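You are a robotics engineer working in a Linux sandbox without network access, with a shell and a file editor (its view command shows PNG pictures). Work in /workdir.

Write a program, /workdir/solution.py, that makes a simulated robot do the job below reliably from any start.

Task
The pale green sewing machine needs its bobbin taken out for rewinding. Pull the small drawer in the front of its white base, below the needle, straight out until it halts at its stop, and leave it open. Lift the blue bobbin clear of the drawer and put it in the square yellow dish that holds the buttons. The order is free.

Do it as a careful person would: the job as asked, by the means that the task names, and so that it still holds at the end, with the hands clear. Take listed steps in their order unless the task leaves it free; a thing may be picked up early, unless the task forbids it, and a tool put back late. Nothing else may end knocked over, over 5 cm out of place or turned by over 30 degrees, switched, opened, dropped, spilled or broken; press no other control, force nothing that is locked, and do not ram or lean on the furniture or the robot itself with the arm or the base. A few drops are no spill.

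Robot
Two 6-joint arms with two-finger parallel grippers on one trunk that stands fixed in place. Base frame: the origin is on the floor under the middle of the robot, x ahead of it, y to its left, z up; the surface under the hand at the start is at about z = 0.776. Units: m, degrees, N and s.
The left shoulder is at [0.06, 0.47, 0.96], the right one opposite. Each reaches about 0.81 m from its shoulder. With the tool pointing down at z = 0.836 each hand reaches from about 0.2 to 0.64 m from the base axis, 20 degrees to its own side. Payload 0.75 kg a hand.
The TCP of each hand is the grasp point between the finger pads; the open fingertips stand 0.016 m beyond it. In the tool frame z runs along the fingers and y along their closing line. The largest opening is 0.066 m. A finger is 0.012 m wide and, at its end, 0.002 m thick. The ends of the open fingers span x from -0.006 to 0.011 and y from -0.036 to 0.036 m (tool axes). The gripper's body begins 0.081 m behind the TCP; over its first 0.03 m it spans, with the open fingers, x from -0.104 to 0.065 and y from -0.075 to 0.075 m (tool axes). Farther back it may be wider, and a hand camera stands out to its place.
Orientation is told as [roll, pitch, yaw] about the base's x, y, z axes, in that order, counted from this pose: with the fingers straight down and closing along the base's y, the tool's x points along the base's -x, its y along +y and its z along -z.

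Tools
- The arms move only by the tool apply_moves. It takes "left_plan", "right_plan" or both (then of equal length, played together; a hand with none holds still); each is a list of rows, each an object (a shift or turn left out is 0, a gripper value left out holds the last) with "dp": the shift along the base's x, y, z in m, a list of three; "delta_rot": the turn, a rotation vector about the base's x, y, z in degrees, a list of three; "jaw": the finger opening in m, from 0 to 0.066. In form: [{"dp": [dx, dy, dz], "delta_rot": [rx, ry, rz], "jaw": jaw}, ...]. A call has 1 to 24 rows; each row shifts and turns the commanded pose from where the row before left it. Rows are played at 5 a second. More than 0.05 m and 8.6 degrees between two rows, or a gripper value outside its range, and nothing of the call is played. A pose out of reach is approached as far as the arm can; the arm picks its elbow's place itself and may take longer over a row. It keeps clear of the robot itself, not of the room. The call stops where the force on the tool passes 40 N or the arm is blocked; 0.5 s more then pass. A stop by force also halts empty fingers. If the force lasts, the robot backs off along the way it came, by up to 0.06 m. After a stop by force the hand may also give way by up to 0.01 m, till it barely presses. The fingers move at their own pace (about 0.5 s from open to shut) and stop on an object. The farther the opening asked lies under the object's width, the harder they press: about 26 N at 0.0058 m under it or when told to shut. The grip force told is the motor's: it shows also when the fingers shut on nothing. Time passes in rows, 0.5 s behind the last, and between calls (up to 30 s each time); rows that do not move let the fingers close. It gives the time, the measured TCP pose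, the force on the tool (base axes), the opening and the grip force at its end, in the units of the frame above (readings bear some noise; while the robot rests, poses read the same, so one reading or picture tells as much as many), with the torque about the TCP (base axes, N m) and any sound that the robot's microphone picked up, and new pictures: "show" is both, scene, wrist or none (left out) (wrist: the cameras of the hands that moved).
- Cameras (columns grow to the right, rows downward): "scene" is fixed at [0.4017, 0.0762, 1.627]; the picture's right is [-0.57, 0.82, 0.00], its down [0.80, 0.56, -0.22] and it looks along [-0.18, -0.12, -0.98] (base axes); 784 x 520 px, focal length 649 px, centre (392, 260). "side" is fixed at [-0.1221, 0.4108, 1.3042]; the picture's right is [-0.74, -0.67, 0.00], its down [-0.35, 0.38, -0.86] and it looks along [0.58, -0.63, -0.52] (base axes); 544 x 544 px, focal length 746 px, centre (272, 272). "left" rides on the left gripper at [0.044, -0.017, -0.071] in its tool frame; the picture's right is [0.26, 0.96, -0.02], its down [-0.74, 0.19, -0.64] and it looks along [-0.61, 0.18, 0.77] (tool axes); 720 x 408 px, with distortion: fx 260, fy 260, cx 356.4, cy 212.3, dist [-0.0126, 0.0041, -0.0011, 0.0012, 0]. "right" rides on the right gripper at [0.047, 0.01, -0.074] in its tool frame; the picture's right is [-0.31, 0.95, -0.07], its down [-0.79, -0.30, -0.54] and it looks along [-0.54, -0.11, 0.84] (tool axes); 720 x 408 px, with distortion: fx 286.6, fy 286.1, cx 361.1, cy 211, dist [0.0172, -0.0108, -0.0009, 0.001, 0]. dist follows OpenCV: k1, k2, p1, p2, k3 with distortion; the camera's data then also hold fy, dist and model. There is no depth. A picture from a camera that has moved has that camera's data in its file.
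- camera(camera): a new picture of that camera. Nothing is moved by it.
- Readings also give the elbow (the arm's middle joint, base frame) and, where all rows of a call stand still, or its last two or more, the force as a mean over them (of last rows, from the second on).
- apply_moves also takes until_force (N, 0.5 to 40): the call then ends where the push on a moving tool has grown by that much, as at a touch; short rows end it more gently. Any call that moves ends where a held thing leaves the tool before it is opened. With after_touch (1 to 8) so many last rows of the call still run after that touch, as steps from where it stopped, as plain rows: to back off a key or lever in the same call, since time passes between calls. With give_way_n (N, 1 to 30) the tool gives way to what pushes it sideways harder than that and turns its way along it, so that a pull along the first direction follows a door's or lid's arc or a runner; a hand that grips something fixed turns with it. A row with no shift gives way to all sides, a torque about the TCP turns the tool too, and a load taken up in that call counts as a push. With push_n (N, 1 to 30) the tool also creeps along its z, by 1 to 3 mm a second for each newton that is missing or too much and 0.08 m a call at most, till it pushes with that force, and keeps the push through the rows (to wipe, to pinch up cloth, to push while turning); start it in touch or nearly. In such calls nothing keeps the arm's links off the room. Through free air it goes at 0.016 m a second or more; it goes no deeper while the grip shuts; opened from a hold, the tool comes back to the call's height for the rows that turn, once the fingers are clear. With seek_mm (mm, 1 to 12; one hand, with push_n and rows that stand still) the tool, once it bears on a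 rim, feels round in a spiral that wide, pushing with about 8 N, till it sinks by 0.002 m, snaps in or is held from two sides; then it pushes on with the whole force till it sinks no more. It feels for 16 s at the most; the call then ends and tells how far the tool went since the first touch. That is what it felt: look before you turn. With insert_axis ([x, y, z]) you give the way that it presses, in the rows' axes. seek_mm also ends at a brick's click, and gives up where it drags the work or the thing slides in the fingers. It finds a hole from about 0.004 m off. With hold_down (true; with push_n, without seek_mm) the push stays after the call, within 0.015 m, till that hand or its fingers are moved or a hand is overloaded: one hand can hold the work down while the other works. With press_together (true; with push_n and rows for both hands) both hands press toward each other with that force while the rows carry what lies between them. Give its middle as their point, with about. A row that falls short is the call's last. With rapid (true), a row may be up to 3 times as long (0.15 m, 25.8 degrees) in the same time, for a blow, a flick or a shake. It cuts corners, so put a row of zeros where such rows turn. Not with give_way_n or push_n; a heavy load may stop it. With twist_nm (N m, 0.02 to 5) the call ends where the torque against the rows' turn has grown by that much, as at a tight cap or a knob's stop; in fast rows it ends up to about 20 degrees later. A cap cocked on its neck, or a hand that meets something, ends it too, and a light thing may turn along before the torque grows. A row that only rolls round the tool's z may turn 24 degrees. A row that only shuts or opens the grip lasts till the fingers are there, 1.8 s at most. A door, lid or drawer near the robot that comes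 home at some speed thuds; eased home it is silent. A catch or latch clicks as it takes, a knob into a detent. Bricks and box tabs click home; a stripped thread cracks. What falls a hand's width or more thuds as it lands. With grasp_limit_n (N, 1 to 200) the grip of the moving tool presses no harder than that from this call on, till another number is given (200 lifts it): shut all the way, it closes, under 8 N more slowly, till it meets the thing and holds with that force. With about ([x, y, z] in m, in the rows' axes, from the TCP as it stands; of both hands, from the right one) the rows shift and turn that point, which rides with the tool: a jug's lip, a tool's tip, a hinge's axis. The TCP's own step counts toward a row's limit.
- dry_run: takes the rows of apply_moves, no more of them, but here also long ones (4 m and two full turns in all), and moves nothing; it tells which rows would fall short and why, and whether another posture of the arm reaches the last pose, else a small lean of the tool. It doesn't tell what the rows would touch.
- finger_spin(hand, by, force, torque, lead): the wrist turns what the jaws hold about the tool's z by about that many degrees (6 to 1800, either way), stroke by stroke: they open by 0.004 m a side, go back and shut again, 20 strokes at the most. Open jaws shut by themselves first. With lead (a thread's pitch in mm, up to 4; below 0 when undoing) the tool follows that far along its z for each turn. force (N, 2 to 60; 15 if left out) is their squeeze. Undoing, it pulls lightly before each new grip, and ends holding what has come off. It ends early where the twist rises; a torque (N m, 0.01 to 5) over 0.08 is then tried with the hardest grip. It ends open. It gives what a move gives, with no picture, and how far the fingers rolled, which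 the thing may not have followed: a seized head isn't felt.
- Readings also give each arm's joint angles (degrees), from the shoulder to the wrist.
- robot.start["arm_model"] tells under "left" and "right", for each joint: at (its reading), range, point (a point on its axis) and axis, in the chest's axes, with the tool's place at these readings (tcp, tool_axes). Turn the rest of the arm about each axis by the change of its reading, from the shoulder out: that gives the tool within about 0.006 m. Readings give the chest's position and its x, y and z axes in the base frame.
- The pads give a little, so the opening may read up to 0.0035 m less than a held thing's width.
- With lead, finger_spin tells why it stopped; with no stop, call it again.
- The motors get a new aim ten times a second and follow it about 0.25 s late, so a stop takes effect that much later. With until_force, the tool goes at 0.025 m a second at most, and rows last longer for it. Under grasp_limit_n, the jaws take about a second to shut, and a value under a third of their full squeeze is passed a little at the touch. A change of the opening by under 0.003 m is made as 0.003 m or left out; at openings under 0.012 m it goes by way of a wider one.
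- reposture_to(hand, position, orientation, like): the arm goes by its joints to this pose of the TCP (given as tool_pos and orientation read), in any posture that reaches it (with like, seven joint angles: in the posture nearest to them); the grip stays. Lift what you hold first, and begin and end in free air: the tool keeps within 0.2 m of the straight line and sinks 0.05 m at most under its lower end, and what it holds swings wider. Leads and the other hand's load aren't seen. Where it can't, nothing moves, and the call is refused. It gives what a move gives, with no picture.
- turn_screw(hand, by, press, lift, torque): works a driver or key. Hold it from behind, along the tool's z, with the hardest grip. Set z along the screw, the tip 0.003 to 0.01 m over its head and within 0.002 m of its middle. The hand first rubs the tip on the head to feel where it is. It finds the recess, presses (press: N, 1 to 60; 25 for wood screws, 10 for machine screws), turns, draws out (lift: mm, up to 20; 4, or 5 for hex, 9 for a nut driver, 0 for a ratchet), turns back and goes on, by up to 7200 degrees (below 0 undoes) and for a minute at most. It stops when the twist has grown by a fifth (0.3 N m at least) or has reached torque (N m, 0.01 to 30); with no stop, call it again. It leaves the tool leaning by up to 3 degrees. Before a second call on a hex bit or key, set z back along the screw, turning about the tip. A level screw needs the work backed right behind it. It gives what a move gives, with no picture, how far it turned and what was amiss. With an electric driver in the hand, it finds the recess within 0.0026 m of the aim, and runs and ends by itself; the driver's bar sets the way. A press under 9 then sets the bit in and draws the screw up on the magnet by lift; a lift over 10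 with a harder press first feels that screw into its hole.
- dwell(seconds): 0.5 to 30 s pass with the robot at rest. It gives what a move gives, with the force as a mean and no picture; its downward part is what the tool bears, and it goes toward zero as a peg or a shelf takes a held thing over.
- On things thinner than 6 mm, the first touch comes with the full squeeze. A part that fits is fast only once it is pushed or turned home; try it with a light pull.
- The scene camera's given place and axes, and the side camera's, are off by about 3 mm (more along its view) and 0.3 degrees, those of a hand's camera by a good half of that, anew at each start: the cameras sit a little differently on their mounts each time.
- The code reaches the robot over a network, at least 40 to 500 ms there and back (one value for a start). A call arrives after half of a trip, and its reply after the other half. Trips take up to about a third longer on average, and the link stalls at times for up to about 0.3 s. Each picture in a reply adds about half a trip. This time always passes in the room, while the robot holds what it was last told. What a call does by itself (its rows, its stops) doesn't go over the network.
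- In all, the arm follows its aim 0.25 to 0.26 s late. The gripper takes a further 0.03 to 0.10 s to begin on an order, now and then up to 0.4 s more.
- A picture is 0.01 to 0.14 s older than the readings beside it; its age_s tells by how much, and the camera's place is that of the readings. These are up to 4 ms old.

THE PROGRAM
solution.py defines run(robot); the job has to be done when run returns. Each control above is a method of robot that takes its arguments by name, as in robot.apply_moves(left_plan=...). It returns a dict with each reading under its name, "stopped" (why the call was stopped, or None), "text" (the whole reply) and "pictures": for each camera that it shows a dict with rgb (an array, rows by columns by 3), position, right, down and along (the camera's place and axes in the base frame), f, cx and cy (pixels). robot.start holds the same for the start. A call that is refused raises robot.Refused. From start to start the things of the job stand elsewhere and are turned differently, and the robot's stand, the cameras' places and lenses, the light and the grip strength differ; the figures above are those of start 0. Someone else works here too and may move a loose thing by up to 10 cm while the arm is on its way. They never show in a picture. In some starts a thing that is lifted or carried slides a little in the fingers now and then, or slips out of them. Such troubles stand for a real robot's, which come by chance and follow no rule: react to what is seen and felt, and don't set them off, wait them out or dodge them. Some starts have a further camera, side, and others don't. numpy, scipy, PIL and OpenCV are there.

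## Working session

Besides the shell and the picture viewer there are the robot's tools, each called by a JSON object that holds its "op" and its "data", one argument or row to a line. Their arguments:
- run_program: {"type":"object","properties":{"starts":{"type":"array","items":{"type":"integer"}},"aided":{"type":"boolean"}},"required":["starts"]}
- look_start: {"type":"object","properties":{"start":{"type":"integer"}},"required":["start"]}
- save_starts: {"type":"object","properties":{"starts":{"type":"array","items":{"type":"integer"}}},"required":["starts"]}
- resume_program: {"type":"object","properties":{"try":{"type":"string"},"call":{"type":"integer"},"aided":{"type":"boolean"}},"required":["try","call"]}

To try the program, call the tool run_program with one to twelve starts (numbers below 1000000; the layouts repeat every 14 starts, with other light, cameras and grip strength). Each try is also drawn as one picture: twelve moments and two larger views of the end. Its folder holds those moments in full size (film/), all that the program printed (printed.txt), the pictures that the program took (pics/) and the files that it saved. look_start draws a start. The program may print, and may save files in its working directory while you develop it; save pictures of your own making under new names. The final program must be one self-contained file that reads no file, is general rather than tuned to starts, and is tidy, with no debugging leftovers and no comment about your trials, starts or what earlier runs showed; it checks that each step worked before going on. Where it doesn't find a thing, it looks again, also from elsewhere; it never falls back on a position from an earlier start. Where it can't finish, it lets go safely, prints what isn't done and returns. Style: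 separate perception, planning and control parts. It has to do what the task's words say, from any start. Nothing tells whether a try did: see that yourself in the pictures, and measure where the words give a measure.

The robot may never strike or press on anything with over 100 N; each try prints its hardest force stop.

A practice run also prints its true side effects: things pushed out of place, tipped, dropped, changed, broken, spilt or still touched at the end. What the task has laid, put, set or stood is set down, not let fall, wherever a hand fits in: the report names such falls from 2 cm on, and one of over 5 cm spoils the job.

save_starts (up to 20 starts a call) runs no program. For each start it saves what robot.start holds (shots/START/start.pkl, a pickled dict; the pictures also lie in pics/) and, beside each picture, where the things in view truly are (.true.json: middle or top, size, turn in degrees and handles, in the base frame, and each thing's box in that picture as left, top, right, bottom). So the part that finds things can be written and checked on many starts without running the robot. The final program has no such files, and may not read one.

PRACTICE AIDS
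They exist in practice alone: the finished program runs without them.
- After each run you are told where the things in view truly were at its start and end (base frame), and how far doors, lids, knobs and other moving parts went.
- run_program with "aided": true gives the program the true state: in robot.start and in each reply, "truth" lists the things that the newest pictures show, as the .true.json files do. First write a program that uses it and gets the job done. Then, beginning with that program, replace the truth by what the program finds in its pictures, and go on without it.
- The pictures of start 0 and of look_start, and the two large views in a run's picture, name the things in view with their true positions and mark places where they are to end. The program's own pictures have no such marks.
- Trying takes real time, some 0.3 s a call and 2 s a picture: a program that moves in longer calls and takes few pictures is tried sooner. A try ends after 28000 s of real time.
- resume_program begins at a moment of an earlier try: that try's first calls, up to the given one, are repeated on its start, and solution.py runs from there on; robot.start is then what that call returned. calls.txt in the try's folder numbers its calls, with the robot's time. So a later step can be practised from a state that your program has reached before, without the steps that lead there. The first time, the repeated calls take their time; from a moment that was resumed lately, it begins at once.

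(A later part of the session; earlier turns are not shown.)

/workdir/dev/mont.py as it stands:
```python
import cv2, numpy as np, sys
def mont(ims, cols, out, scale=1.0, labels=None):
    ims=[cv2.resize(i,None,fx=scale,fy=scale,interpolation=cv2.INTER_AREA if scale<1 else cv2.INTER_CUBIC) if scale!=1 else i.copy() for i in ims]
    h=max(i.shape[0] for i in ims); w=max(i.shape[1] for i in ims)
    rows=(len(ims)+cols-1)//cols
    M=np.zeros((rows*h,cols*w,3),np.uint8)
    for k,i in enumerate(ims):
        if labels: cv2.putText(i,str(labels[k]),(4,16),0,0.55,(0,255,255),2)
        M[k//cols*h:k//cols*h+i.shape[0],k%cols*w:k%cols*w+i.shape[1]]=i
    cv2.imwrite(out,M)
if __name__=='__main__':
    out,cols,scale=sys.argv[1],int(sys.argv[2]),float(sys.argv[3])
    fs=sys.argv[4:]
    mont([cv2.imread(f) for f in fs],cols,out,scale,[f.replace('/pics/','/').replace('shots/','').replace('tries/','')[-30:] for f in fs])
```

View /workdir/dev/a.png

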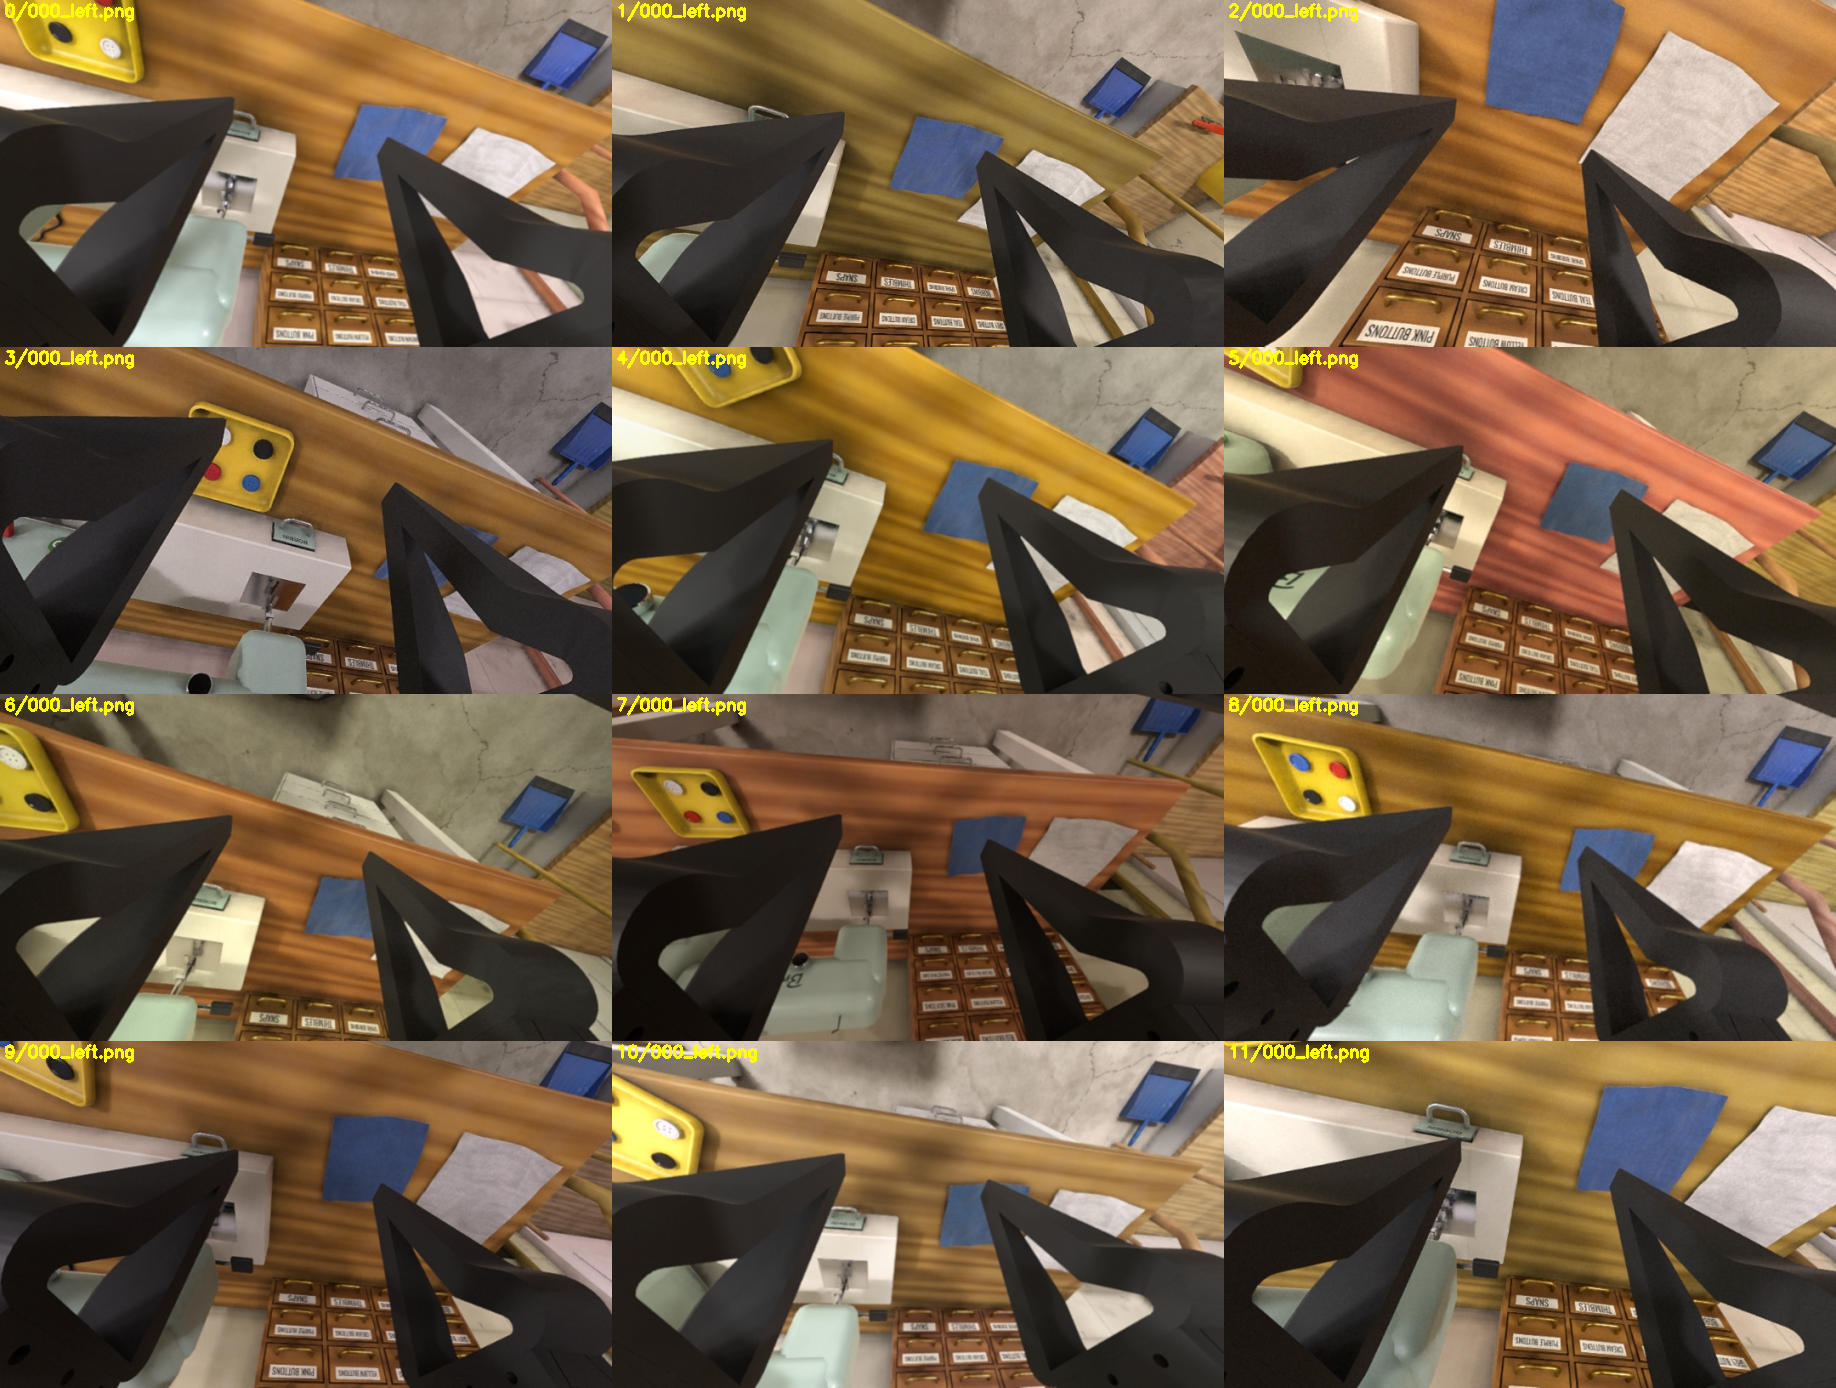

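View /workdir/dev/b.png

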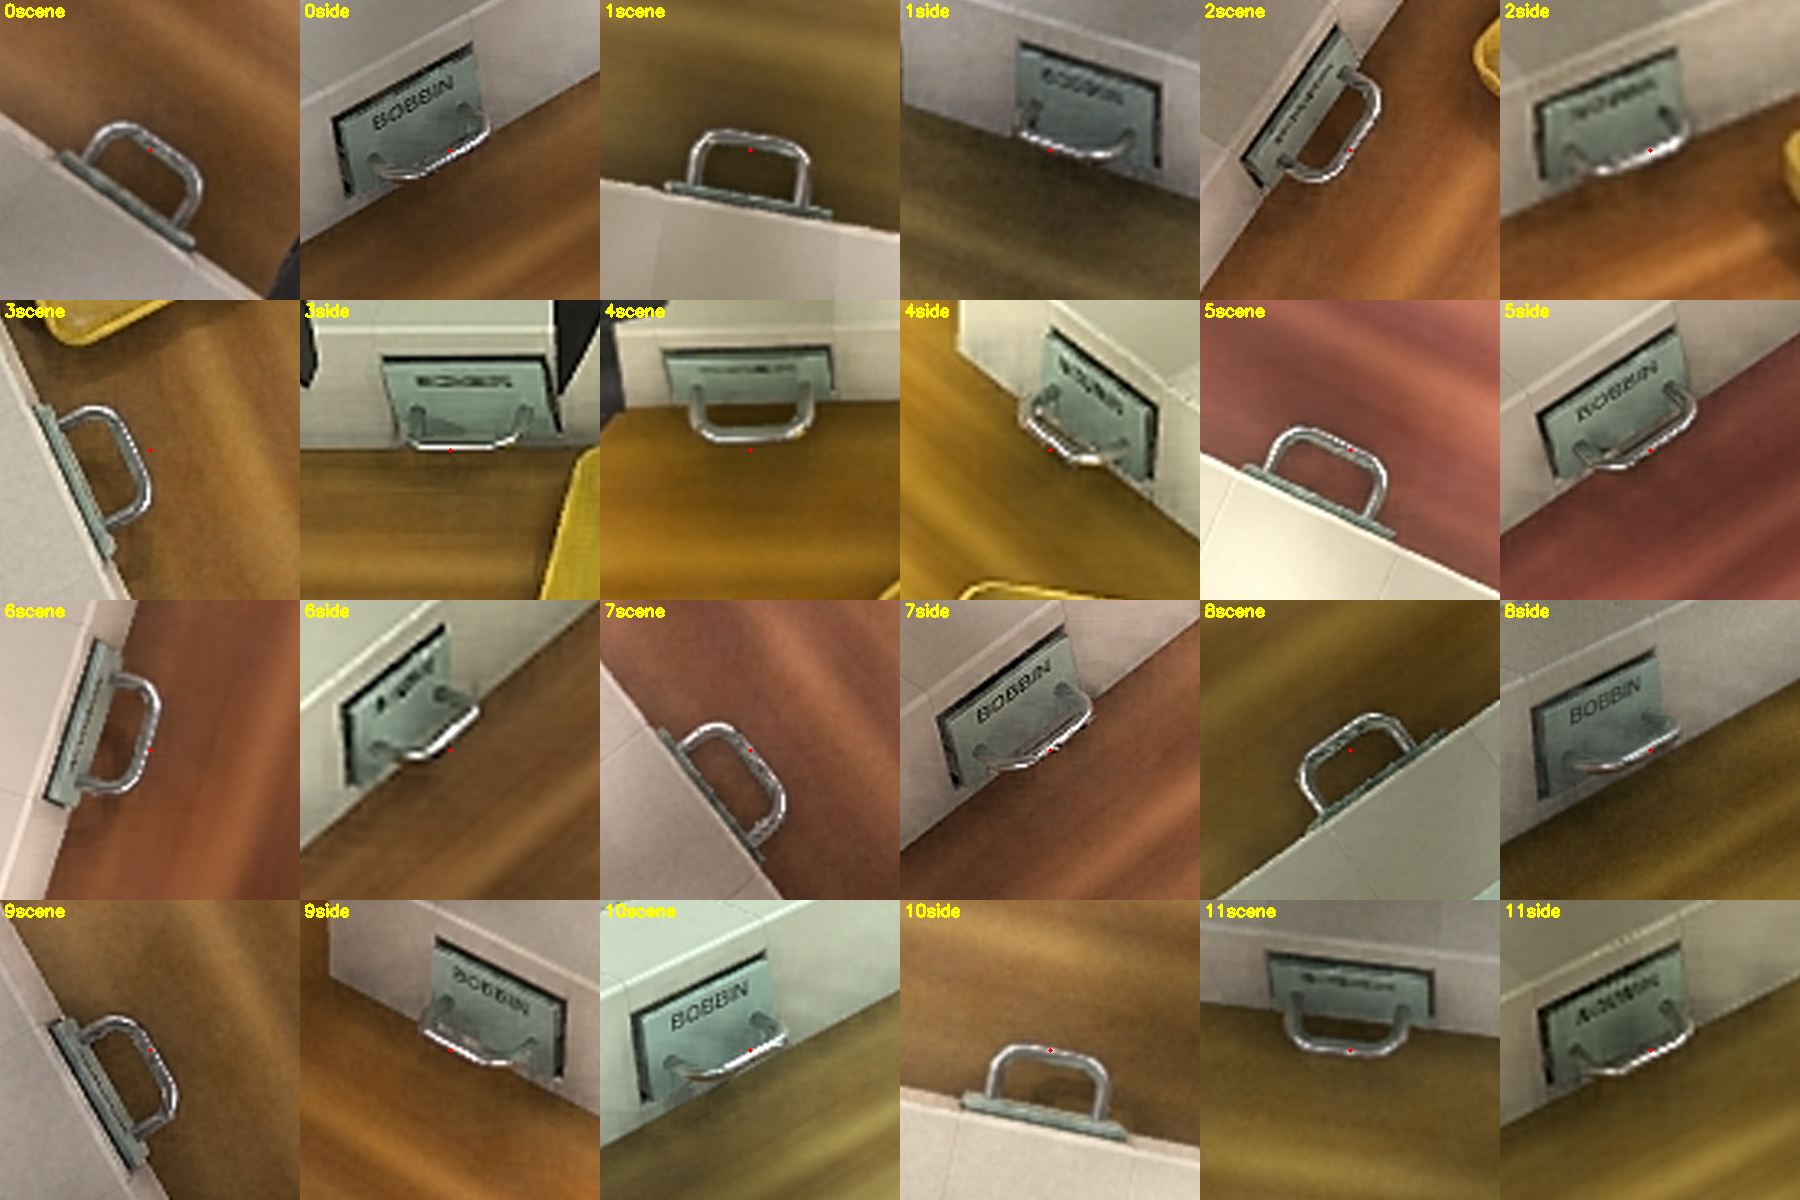

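```bash
cd /workdir; cat > solution.py <<'E'
import numpy as np, pickle
from scipy.spatial.transform import Rotation as Ro
R0=np.diag([-1.,1,-1])
def rot(o): return Ro.from_euler('xyz',o,degrees=True).as_matrix()@R0
def run(robot):
    S=robot.start
    print(S.keys()); 
    tr=S['truth']; print(type(tr), str(tr)[:300])
    things=tr if isinstance(tr,list) else tr.get('things')
    D=[t for t in things if 'drawer' in t['name']][0]
    H=np.array(D['handles'][0])
    st={'r':S}; log=[]
    cmd={h:[np.array(S[h+'_tool_pos']),rot(S[h+'_orientation'])] for h in('left','right')}
    def go(h,p,o,jaw=None,show=None,step=0.02,**kw):
        p=np.array(p,float);R=rot(o); dp=p-cmd[h][0]; dr=Ro.from_matrix(R@cmd[h][1].T).as_rotvec(degrees=True)
        n=int(min(24,max(1,np.ceil(np.linalg.norm(dp)/step),np.ceil(np.linalg.norm(dr)/6))))
        row={'dp':list(dp/n),'delta_rot':list(dr/n)}
        if jaw is not None: row['jaw']=jaw
        if show: kw['show']=show
        r=robot.apply_moves(**{h+'_plan':[row]*n},**kw); cmd[h]=[p,R]
        print(h,'cmd',p.round(4),o,'err mm',((np.array(r[h+'_tool_pos'])-p)*1000).round(1),r[h+'_orientation'],'F',r[h+'_ft_force'],r[h+'_gripper_width'],r[h+'_gripper_force'],r['stopped'],r['time'])
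        log.append(r); return r
    p0=cmd['left'][0].copy(); o0=S['left_orientation']
    r=go('left',p0,o0); print(r['text']); print(r.keys())
    go('left',p0,o0)
    d=robot.dry_run(left_plan=[{'dp':[0.05,0,0]},{'dp':[0.5,0,0]}]); print(d)
    go('left',H+[-0.05,0,0.10],[0,0,0],show='both')
    go('left',H+[-0.05,0,0.10],[0,0,0])
    for k in range(1,5): go('left',H+[-0.05+0.002*k,0,0.10],[0,0,0])
    for k in range(3,-3,-1): go('left',H+[-0.05+0.002*k,0,0.10],[0,0,0])
    for k in range(1,5): go('left',H+[-0.054,0,0.10+0.002*k],[0,0,0])
    for k in range(3,-3,-1): go('left',H+[-0.054,0,0.10+0.002*k],[0,0,0])
    go('left',H+[-0.04,0,0.05],[0,-15,0],show='both')
    go('left',H+[-0.015,0,0.035],[0,-30,0],show='both')
    c=robot.camera(camera='side'); print(c.keys(), c['text']); log.append(c)
    go('left',H+[0.003,0,0.008],[0,-30,0],show='both',step=0.005)
    log.append(robot.camera(camera='side'))
    go('left',H+[0.003,0,0.008],[0,-30,0],jaw=0,show='both')
    for k in range(1,9): go('left',H+[0.003-0.01*k,0,0.008],[0,-30,0],step=0.005)
    go('left',H+[-0.052,0,0.008],[0,-30,0],jaw=0.066,show='both')
    go('left',H+[-0.06,0,0.06],[0,-20,0],show='both')
    log.append(robot.camera(camera='side'))
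    go('left',H+[-0.02,0,0.06],[0,-20,0],show='both')
    go('left',H+[-0.02,0,0.06],[0,-20,90],show='both') if 0 else None
    pickle.dump([S]+log,open('log.pkl','wb'))
E
```

```text
(no output)
```

{"op": "run_program", "data": {
  "starts": [0],
  "aided": true
}}

```text
start 0: the program ran to its end; ended at 50 s after 43 calls; force stops 0; side effects: none; picture: runs/002_start0/film.png
truly, at the start (base frame, m): sewing machine bobbin drawer middle [0.47, 0.084, 0.795], slid to 0.0 (shut 0.0, open 0.055); fitted bobbin middle [0.478, 0.096, 0.796], turned 30.0 degrees; button saucer top [0.369, -0.096, 0.779], turned 180.0 degrees; sewing machine start button middle [0.489, -0.16, 0.876], slid to -0.0 (shut 0.0, open 0.003); sewing machine power switch middle [0.482, -0.215, 0.872], turned to -0.0 degrees (shut 0.0, open 36.0); sewing machine bobbin winder middle [0.559, -0.175, 1.053], slid to 0.0 (shut 0.0, open 0.02); sewing button middle [0.344, -0.119, 0.782], turned 180.0 degrees; button saucer middle [0.369, -0.096, 0.786], turned 180.0 degrees; sewing button middle [0.344, -0.069, 0.782], turned 180.0 degrees; sewing button middle [0.394, -0.122, 0.782], turned 180.0 degrees; sewing machine middle [0.547, -0.04, 0.918], turned -90.0 degrees; sewing button middle [0.395, -0.072, 0.782], turned 180.0 degrees; sewing machine needle bar middle [0.541, 0.084, 0.893], slid to -0.0 (shut 0.0, open 0.012); sewing machine hand wheel middle [0.553, -0.259, 0.986], turned to 0.0 degrees (shut 0.0, open 360.0); sewing machine presser foot middle [0.562, 0.127, 0.892], slid to 0.0 (shut 0.0, open 0.012); denim patch middle [0.436, 0.322, 0.777], its own corners [[0.515, 0.258, 0.778], [0.498, 0.395, 0.777], [0.361, 0.383, 0.777], [0.378, 0.247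, 0.778]], 100% lying open
truly, at the end (base frame, m): sewing machine bobbin drawer middle [0.47, 0.084, 0.795], slid to -0.0 (shut 0.0, open 0.055); fitted bobbin middle [0.478, 0.096, 0.796], turned 30.0 degrees; button saucer top [0.369, -0.096, 0.779], turned 180.0 degrees; sewing machine needle bar middle [0.541, 0.084, 0.893], slid to -0.0 (shut 0.0, open 0.012); sewing machine presser foot middle [0.562, 0.127, 0.892], slid to 0.0 (shut 0.0, open 0.012); sewing button middle [0.395, -0.072, 0.782], turned 180.0 degrees; sewing button middle [0.344, -0.069, 0.782], turned 180.0 degrees; button saucer middle [0.369, -0.096, 0.786], turned 180.0 degrees; sewing machine start button middle [0.489, -0.16, 0.876], slid to -0.0 (shut 0.0, open 0.003); sewing machine middle [0.547, -0.04, 0.918], turned -90.0 degrees; sewing button middle [0.394, -0.122, 0.782], turned 180.0 degrees; sewing button middle [0.344, -0.119, 0.782], turned 180.0 degrees; sewing machine power switch middle [0.482, -0.215, 0.872], turned to -0.0 degrees (shut 0.0, open 36.0); sewing machine bobbin winder middle [0.559, -0.175, 1.053], slid to 0.0 (shut 0.0, open 0.02); denim patch middle [0.436, 0.322, 0.777], its own corners [[0.515, 0.258, 0.778], [0.498, 0.395, 0.777], [0.361, 0.383, 0.777], [0.378, 0.247, 0.778]], 100% lying open; sewing machine hand wheel middle [0.553, -0.259, 0.986], turned to 0.0 degrees (shut 0.0, open 360.0)
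truly, parts that move: sewing machine bobbin drawer slides from 0 (shut) to 55 (open) mm: 0 at the start, 0 to 0 on the way, -0 at the end; sewing machine start button slides from 0 (shut) to 3 (open) mm: -0 at the start, -0 to -0 on the way, -0 at the end; sewing machine power switch turns from 0 (shut) to 36 (open) degrees: -0 at the start, -0 to -0 on the way, -0 at the end; sewing machine bobbin winder slides from 0 (shut) to 20 (open) mm: 0 at the start, 0 to 0 on the way, 0 at the end; sewing machine needle bar slides from 0 (shut) to 12 (open) mm: -0 at the start, -0 to -0 on the way, -0 at the end; sewing machine hand wheel turns from 0 (shut) to 360 (open) degrees: 0 at the start, 0 to 0 on the way, 0 at the end; sewing machine presser foot slides from 0 (shut) to 12 (open) mm: 0 at the start, 0 to 0 on the way, 0 at the end
] [0, 0, 0] err mm [-0.4  2.5 -6.4] [0.8, 0.7, 0.1] F [5.9, -6.3, 0.2] 0.0659 0.1 None 22.2
left cmd [0.373 0.084 0.9  ] [0, 0, 0] err mm [ 0.6  1.6 -4.3] [0.5, 0.4, 0.1] F [8.5, -10.0, 2.3] 0.0659 0.1 None 23.2
left cmd [0.373 0.084 0.898] [0, 0, 0] err mm [-0.1  2.3 -4.7] [0.5, 0.5, 0.1] F [8.9, -10.4, 2.2] 0.0659 0.0 None 24.1
left cmd [0.373 0.084 0.896] [0, 0, 0] err mm [ 0.2  2.  -3.2] [0.4, 0.4, 0.1] F [6.6, -8.2, 1.9] 0.0659 0.1 None 25.1
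left cmd [0.387 0.084 0.85 ] [0, -15, 0] err mm [-1.5  3.4 -6.4] [0.6, -14.1, 0.1] F [7.9, -9.8, 0.1] 0.0659 0.1 None 26.5
left cmd [0.412 0.084 0.835] [0, -30, 0] err mm [0.  0.9 5.5] [-0.5, -30.1, 0.1] F [1.6, -3.0, 5.0] 0.0659 0.2 None 28.1
dict_keys(['stopped', 'text', 'taken', 'truth', 'pictures']) taken
left cmd [0.43  0.084 0.808] [0, -30, 0] err mm [-4.7  2.7  2. ] [0.1, -29.9, -0.7] F [-9.3, 10.8, 4.9] 0.0659 0.1 None 31.0
left cmd [0.43  0.084 0.808] [0, -30, 0] err mm [-1.8  8.6 -0.5] [0.8, -29.6, -0.2] F [-11.0, 16.4, 8.7] 0.0437 26.2 None 33.3
left cmd [0.42  0.084 0.808] [0, -30, 0] err mm [ 5.8  9.9 -2.6] [1.5, -30.1, -0.8] F [6.2, -2.6, 3.0] 0.0418 20.8 None 35.0
left cmd [0.41  0.084 0.808] [0, -30, 0] err mm [ 1.2  5.  -8.4] [1.2, -29.5, -0.8] F [1.0, -0.6, 1.3] 0.0 19.7 stopped in row 3 (left hand): the held thing left the tool; the commanded pose is now the measured one 36.8
left cmd [0.4   0.084 0.808] [0, -30, 0] err mm [  2.8   5.4 -13.1] [1.5, -29.3, -0.8] F [8.0, -9.3, -3.9] 0.0 19.8 None 38.1
left cmd [0.39  0.084 0.808] [0, -30, 0] err mm [  4.6   8.3 -16.2] [2.1, -29.3, -1.0] F [9.9, -14.2, -6.2] 0.0 20.3 None 39.3
left cmd [0.38  0.084 0.808] [0, -30, 0] err mm [  6.1   8.1 -16.3] [2.1, -29.4, -1.0] F [10.0, -12.7, -6.9] 0.0 20.1 None 40.7
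left cmd [0.37  0.084 0.808] [0, -30, 0] err mm [  5.    8.2 -16.2] [2.1, -29.4, -1.0] F [9.5, -11.4, -6.5] 0.0 19.6 None 42.0
left cmd [0.36  0.084 0.808] [0, -30, 0] err mm [  5.4   7.5 -16.3] [2.0, -29.4, -1.0] F [8.8, -12.2, -7.8] 0.0 20.1 None 43.4
left cmd [0.35  0.084 0.808] [0, -30, 0] err mm [  3.9   6.5 -16.4] [2.0, -29.3, -1.2] F [7.6, -12.8, -8.7] 0.0 19.9 None 44.8
left cmd [0.375 0.084 0.808] [0, -30, 0] err mm [ 1.1  5.9 -5.4] [1.4, -29.6, -1.0] F [-7.0, 8.8, 2.7] 0.0659 0.1 None 46.0
left cmd [0.367 0.084 0.86 ] [0, -20, 0] err mm [ -1.4   7.6 -21.9] [2.6, -18.8, -1.7] F [-0.6, -0.3, -8.9] 0.0659 0.1 None 47.6
left cmd [0.407 0.084 0.86 ] [0, -20, 0] err mm [ 0.1  3.5 -4.2] [0.5, -20.0, -0.5] F [-9.3, 14.3, -0.1] 0.0659 0.1 None 49.5
```

```bash
cd /workdir; ls runs/002_start0 runs/002_start0/pics | head -70 | tr '\n' ' '; head -60 runs/002_start0/printed.txt | cut -c1-420
```

```text
runs/002_start0: calls.txt film film.png log.pkl pics printed.txt solution.py  runs/002_start0/pics: 000_left.json 000_left.png 000_right.json 000_right.png 000_scene.json 000_scene.png 000_side.json 000_side.png 004_left.json 004_left.png 004_scene.json 004_scene.png 029_left.json 029_left.png 029_scene.json 029_scene.png 030_left.json 030_left.png 030_scene.json 030_scene.png 031_side.json 031_side.png 032_left.json 032_left.png 032_scene.json 032_scene.png 033_side.json 033_side.png 034_left.json 034_left.png 034_scene.json 034_scene.png 045_left.json 045_left.png 045_scene.json 045_scene.png 046_left.json 046_left.png 046_scene.json 046_scene.png 047_side.json 047_side.png 048_left.json 048_left.png 048_scene.json 048_scene.png dict_keys(['stopped', 'text', 'time', 'left_tool_pos', 'left_orientation', 'left_ft_force', 'left_moment', 'left_gripper_width', 'left_gripper_force',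 'left_joint angles', 'left_elbow', 'right_tool_pos', 'right_orientation', 'right_ft_force', 'right_moment', 'right_gripper_width', 'right_gripper_force', 'right_joint angles', 'right_elbow', 'chest position', 'chest axes', 'truth', 'pictures', 'arm_model'])
<class 'list'> [{'name': 'sewing machine bobbin drawer', 'centre': [0.47, 0.084, 0.795], 'handles': [[0.427, 0.084, 0.8]], 'moves': 'slides', 'axis': [-1.0, 0.0, 0.0], 'now': 0.0, 'shut_open': [0.0, 0.055]}, {'name': 'fitted bobbin', 'centre': [0.478, 0.096, 0.796], 'size': [0.019, 0.019, 0.012], 'yaw': 30.0, 'til
left cmd [0.3252 0.1421 1.0164] [0.5, 0.4, 0.0] err mm [-0.1  0.1  0. ] [0.5, 0.4, 0.0] F [-6.4, 7.7, -5.3] 0.0659 0.1 None 0.9
time: 0.9
left_tool_pos: [0.3251, 0.1422, 1.0164]
left_orientation: [0.5, 0.4, 0.0]
left_ft_force: [-6.4, 7.7, -5.3]
left_mean force: [-5.75, 6.35, -4.7]
left_moment: [-0.29, -0.3, -0.01]
left_gripper_width: 0.0659
left_gripper_force: 0.1
left_joint angles: [51.0, 12.8, 0.0, 81.6, 0.0, 86.3, 51.0]
left_elbow: [0.138, 0.3728, 1.2388]
right_tool_pos: [0.3386, -0.102, 1.0145]
right_orientation: [-0.4, 0.4, 0.0]
right_ft_force: [4.8, 8.1, 4.7]
right_mean force: [7.04, 9.14, 5.5]
right_moment: [-0.3, 0.23, -0.03]
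right_gripper_width: 0.0659
right_gripper_force: 0.1
right_joint angles: [52.8, 21.1, 0.0, 69.6, 0.1, 89.9, 52.7]
right_elbow: [0.1591, -0.3401, 1.2181]
left joints allow a turn about the tool's z of: [220.0, -120.0]
chest position: [0.0001, 0.0001, 0.96]
chest axes: [[1.0, 0.0, 0.0], [0.0, 1.0, 0.0], [0.0, 0.0, 1.0]]
dict_keys(['stopped', 'text', 'time', 'left_tool_pos', 'left_orientation', 'left_ft_force', 'left_mean force', 'left_moment', 'left_gripper_width', 'left_gripper_force', 'left_joint angles', 'left_elbow', 'right_tool_pos', 'right_orientation', 'right_ft_force', 'right_mean force', 'right_moment', 'right_gripper_width', 'right_gripper_force', 'right_joint angles', 'right_elbow', "left joints allow a turn about the too
left cmd [0.3252 0.1421 1.0164] [0.5, 0.4, 0.0] err mm [-0.1  0.1  0. ] [0.5, 0.4, 0.0] F [-5.3, 6.7, -3.8] 0.0659 0.1 None 1.9
{'stopped': None, 'text': 'left hand would fall short: row 2 (row 2: the arm is stretched; short by 0.377 m and 0.0 degrees; no clear posture reaches the last pose from here)', 'left hand would fall short': 'row 2 (row 2: the arm is stretched; short by 0.377 m and 0.0 degrees; no clear posture reaches the last pose from here)', 'truth': [{'name': 'sewing machine bobbin drawer', 'centre': [0.47, 0.084, 0.795], 'handle
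left cmd [0.377 0.084 0.9  ] [0, 0, 0] err mm [-4.1  2.2  3.7] [0.1, 0.1, 0.0] F [-12.0, 13.0, 0.0] 0.0659 0.0 None 4.5
left cmd [0.377 0.084 0.9  ] [0, 0, 0] err mm [-3.7  1.7  3.6] [0.1, 0.1, 0.0] F [-12.0, 13.0, 1.2] 0.0659 0.0 None 5.8
left cmd [0.379 0.084 0.9  ] [0, 0, 0] err mm [-3.7  1.3  3.6] [-0.1, 0.0, 0.0] F [-12.0, 13.9, -0.5] 0.0659 0.0 None 6.7
left cmd [0.381 0.084 0.9  ] [0, 0, 0] err mm [-2.9  1.8  3.1] [-0.1, -0.1, 0.0] F [-12.9, 13.6, -1.8] 0.0659 0.1 None 7.7
left cmd [0.383 0.084 0.9  ] [0, 0, 0] err mm [-3.7  0.9  3.1] [-0.2, -0.1, 0.0] F [-13.1, 14.4, -1.1] 0.0659 0.0 None 8.6
left cmd [0.385 0.084 0.9  ] [0, 0, 0] err mm [-3.4  1.5  2.3] [-0.3, -0.2, 0.0] F [-13.2, 14.9, -2.0] 0.0659 0.0 None 9.6
left cmd [0.383 0.084 0.9  ] [0, 0, 0] err mm [-1.4  1.5  2.4] [-0.3, -0.2, 0.0] F [-9.3, 10.4, -0.2] 0.0659 0.1 None 10.6
left cmd [0.381 0.084 0.9  ] [0, 0, 0] err mm [0.2 1.8 1.9] [-0.2, -0.1, 0.0] F [4.9, -5.1, 4.2] 0.0659 0.0 None 11.6
left cmd [0.379 0.084 0.9  ] [0, 0, 0] err mm [0.5 1.8 0.4] [0.0, 0.0, 0.0] F [6.0, -5.6, 4.7] 0.0659 0.1 None 12.6
left cmd [0.377 0.084 0.9  ] [0, 0, 0] err mm [ 0.8  2.  -1.9] [0.2, 0.2, 0.0] F [6.9, -7.0, 4.4] 0.0659 0.1 None 13.5
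left cmd [0.375 0.084 0.9  ] [0, 0, 0] err mm [ 0.9  2.8 -3.9] [0.4, 0.4, 0.1] F [8.5, -9.4, 1.6] 0.0659 0.1 None 14.5
left cmd [0.373 0.084 0.9  ] [0, 0, 0] err mm [ 0.5  2.1 -5.4] [0.5, 0.5, 0.1] F [9.3, -10.8, 1.8] 0.0659 0.0 None 15.4
left cmd [0.373 0.084 0.902] [0, 0, 0] err mm [ 0.4  2.1 -7.5] [0.5, 0.5, 0.1] F [5.8, -5.8, -0.9] 0.0659 0.1 None 16.4
left cmd [0.373 0.084 0.904] [0, 0, 0] err mm [-0.4  2.8 -9.7] [0.7, 0.6, 0.1] F [-2.8, 6.4, -5.4] 0.0659 0.1 None 17.4
left cmd [0.373 0.084 0.906] [0, 0, 0] err mm [ -1.2   3.5 -11.4] [1.0, 0.8, 0.1] F [-1.6, 3.5, -7.3] 0.0659 0.0 None 18.3
left cmd [0.373 0.084 0.908] [0, 0, 0] err mm [ -1.8   4.2 -13. ] [1.2, 1.0, 0.1] F [-2.5, 3.1, -7.0] 0.0659 0.0 None 19.3
left cmd [0.373 0.084 0.906] [0, 0, 0] err mm [ -1.3   3.6 -10.4] [1.1, 0.9, 0.1] F [-3.6, 5.7, -4.8] 0.0659 0.0 None 20.3
left cmd [0.373 0.084 0.904] [0, 0, 0] err mm [-1.1  3.4 -8.4] [1.0, 0.8, 0.1] F [1.0, -0.3, -2.3] 0.0659 0.1 None 21.2
left cmd [0.373 0.084 0.902] [0, 0, 0] err mm [-0.4  2.5 -6.4] [0.8, 0.7, 0.1] F [5.9, -6.3, 0.2] 0.0659 0.1 None 22.2
left cmd [0.373 0.084 0.9  ] [0, 0, 0] err mm [ 0.6  1.6 -4.3] [0.5, 0.4, 0.1] F [8.5, -10.0, 2.3] 0.0659 0.1 None 23.2
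left cmd [0.373 0.084 0.898] [0, 0, 0] err mm [-0.1  2.3 -4.7] [0.5, 0.5, 0.1] F [8.9, -10.4, 2.2] 0.0659 0.0 None 24.1
left cmd [0.373 0.084 0.896] [0, 0, 0] err mm [ 0.2  2.  -3.2] [0.4, 0.4, 0.1] F [6.6, -8.2, 1.9] 0.0659 0.1 None 25.1
left cmd [0.387 0.084 0.85 ] [0, -15, 0] err mm [-1.5  3.4 -6.4] [0.6, -14.1, 0.1] F [7.9, -9.8, 0.1] 0.0659 0.1 None 26.5
left cmd [0.412 0.084 0.835] [0, -30, 0] err mm [0.  0.9 5.5] [-0.5, -30.1, 0.1] F [1.6, -3.0, 5.0] 0.0659 0.2 None 28.1
dict_keys(['stopped', 'text', 'taken', 'truth', 'pictures']) taken
left cmd [0.43  0.084 0.808] [0, -30, 0] err mm [-4.7  2.7  2. ] [0.1, -29.9, -0.7] F [-9.3, 10.8, 4.9] 0.0659 0.1 None 31.0
left cmd [0.43  0.084 0.808] [0, -30, 0] err mm [-1.8  8.6 -0.5] [0.8, -29.6, -0.2] F [-11.0, 16.4, 8.7] 0.0437 26.2 None 33.3
left cmd [0.42  0.084 0.808] [0, -30, 0] err mm [ 5.8  9.9 -2.6] [1.5, -30.1, -0.8] F [6.2, -2.6, 3.0] 0.0418 20.8 None 35.0
left cmd [0.41  0.084 0.808] [0, -30, 0] err mm [ 1.2  5.  -8.4] [1.2, -29.5, -0.8] F [1.0, -0.6, 1.3] 0.0 19.7 stopped in row 3 (left hand): the held thing left the tool; the commanded pose is now the measured one 36.8
left cmd [0.4   0.084 0.808] [0, -30, 0] err mm [  2.8   5.4 -13.1] [1.5, -29.3, -0.8] F [8.0, -9.3, -3.9] 0.0 19.8 None 38.1
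left cmd [0.39  0.084 0.808] [0, -30, 0] err mm [  4.6   8.3 -16.2] [2.1, -29.3, -1.0] F [9.9, -14.2, -6.2] 0.0 20.3 None 39.3
left cmd [0.38  0.084 0.808] [0, -30, 0] err mm [  6.1   8.1 -16.3] [2.1, -29.4, -1.0] F [10.0, -12.7, -6.9] 0.0 20.1 None 40.7
```

View /workdir/runs/002_start0/film.png

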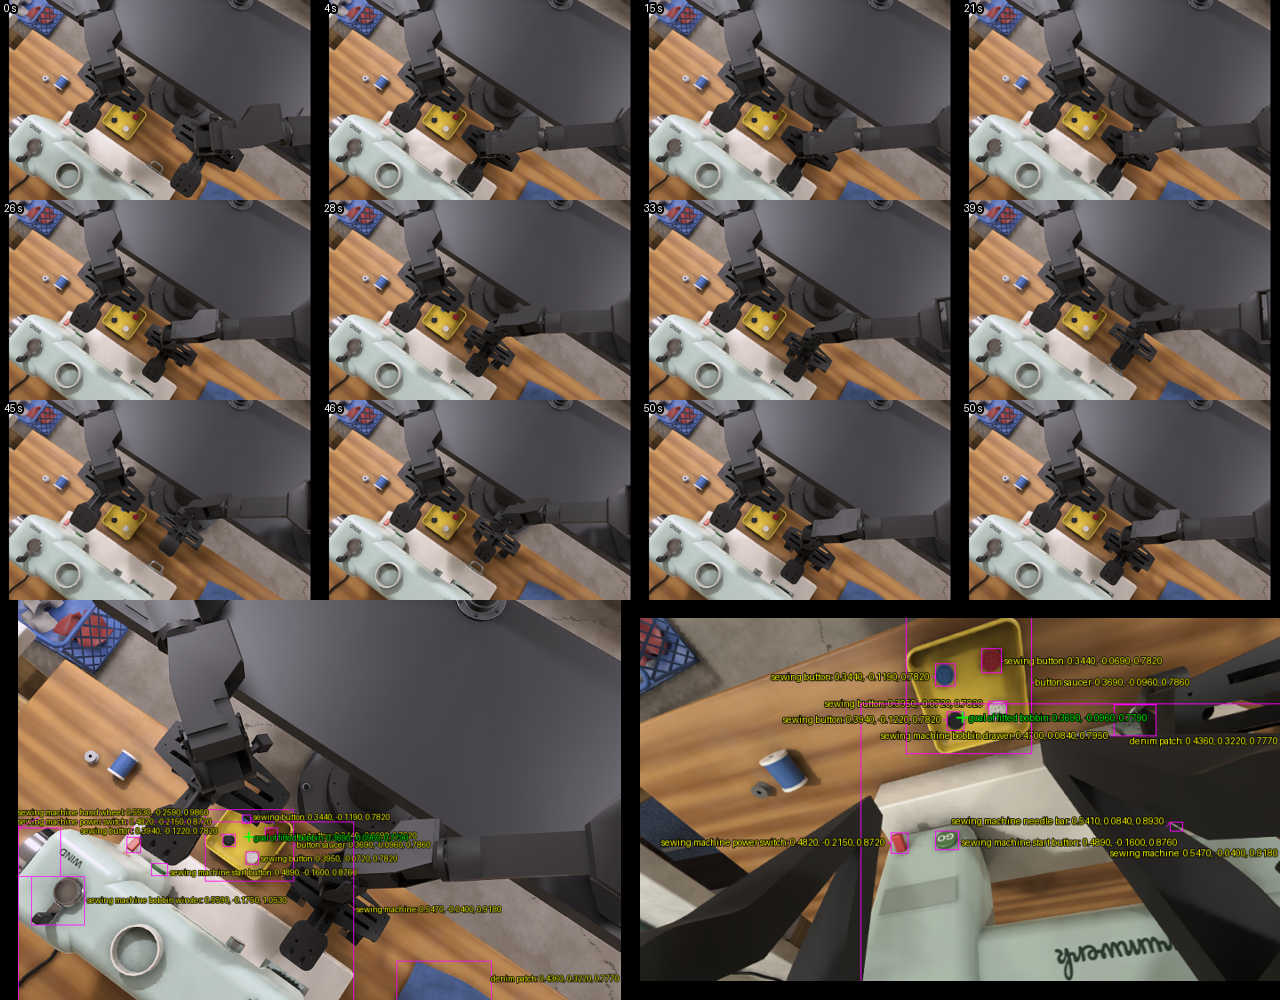

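```bash
cd /workdir/runs/002_start0/pics; python3 ../../../dev/mont.py ../../../dev/a.png 2 1 004_left.png 029_left.png 030_left.png 032_left.png 034_left.png 048_left.png; python3 -c "
import cv2,numpy as np
a=cv2.imread('033_side.png')[220:470,0:250];b=cv2.imread('031_side.png')[220:470,0:250]
cv2.imwrite('/workdir/dev/b.png',cv2.resize(np.hstack([b,a]),None,fx=2.5,fy=2.5,interpolation=cv2.INTER_CUBIC))"
```

```text
(no output)
```

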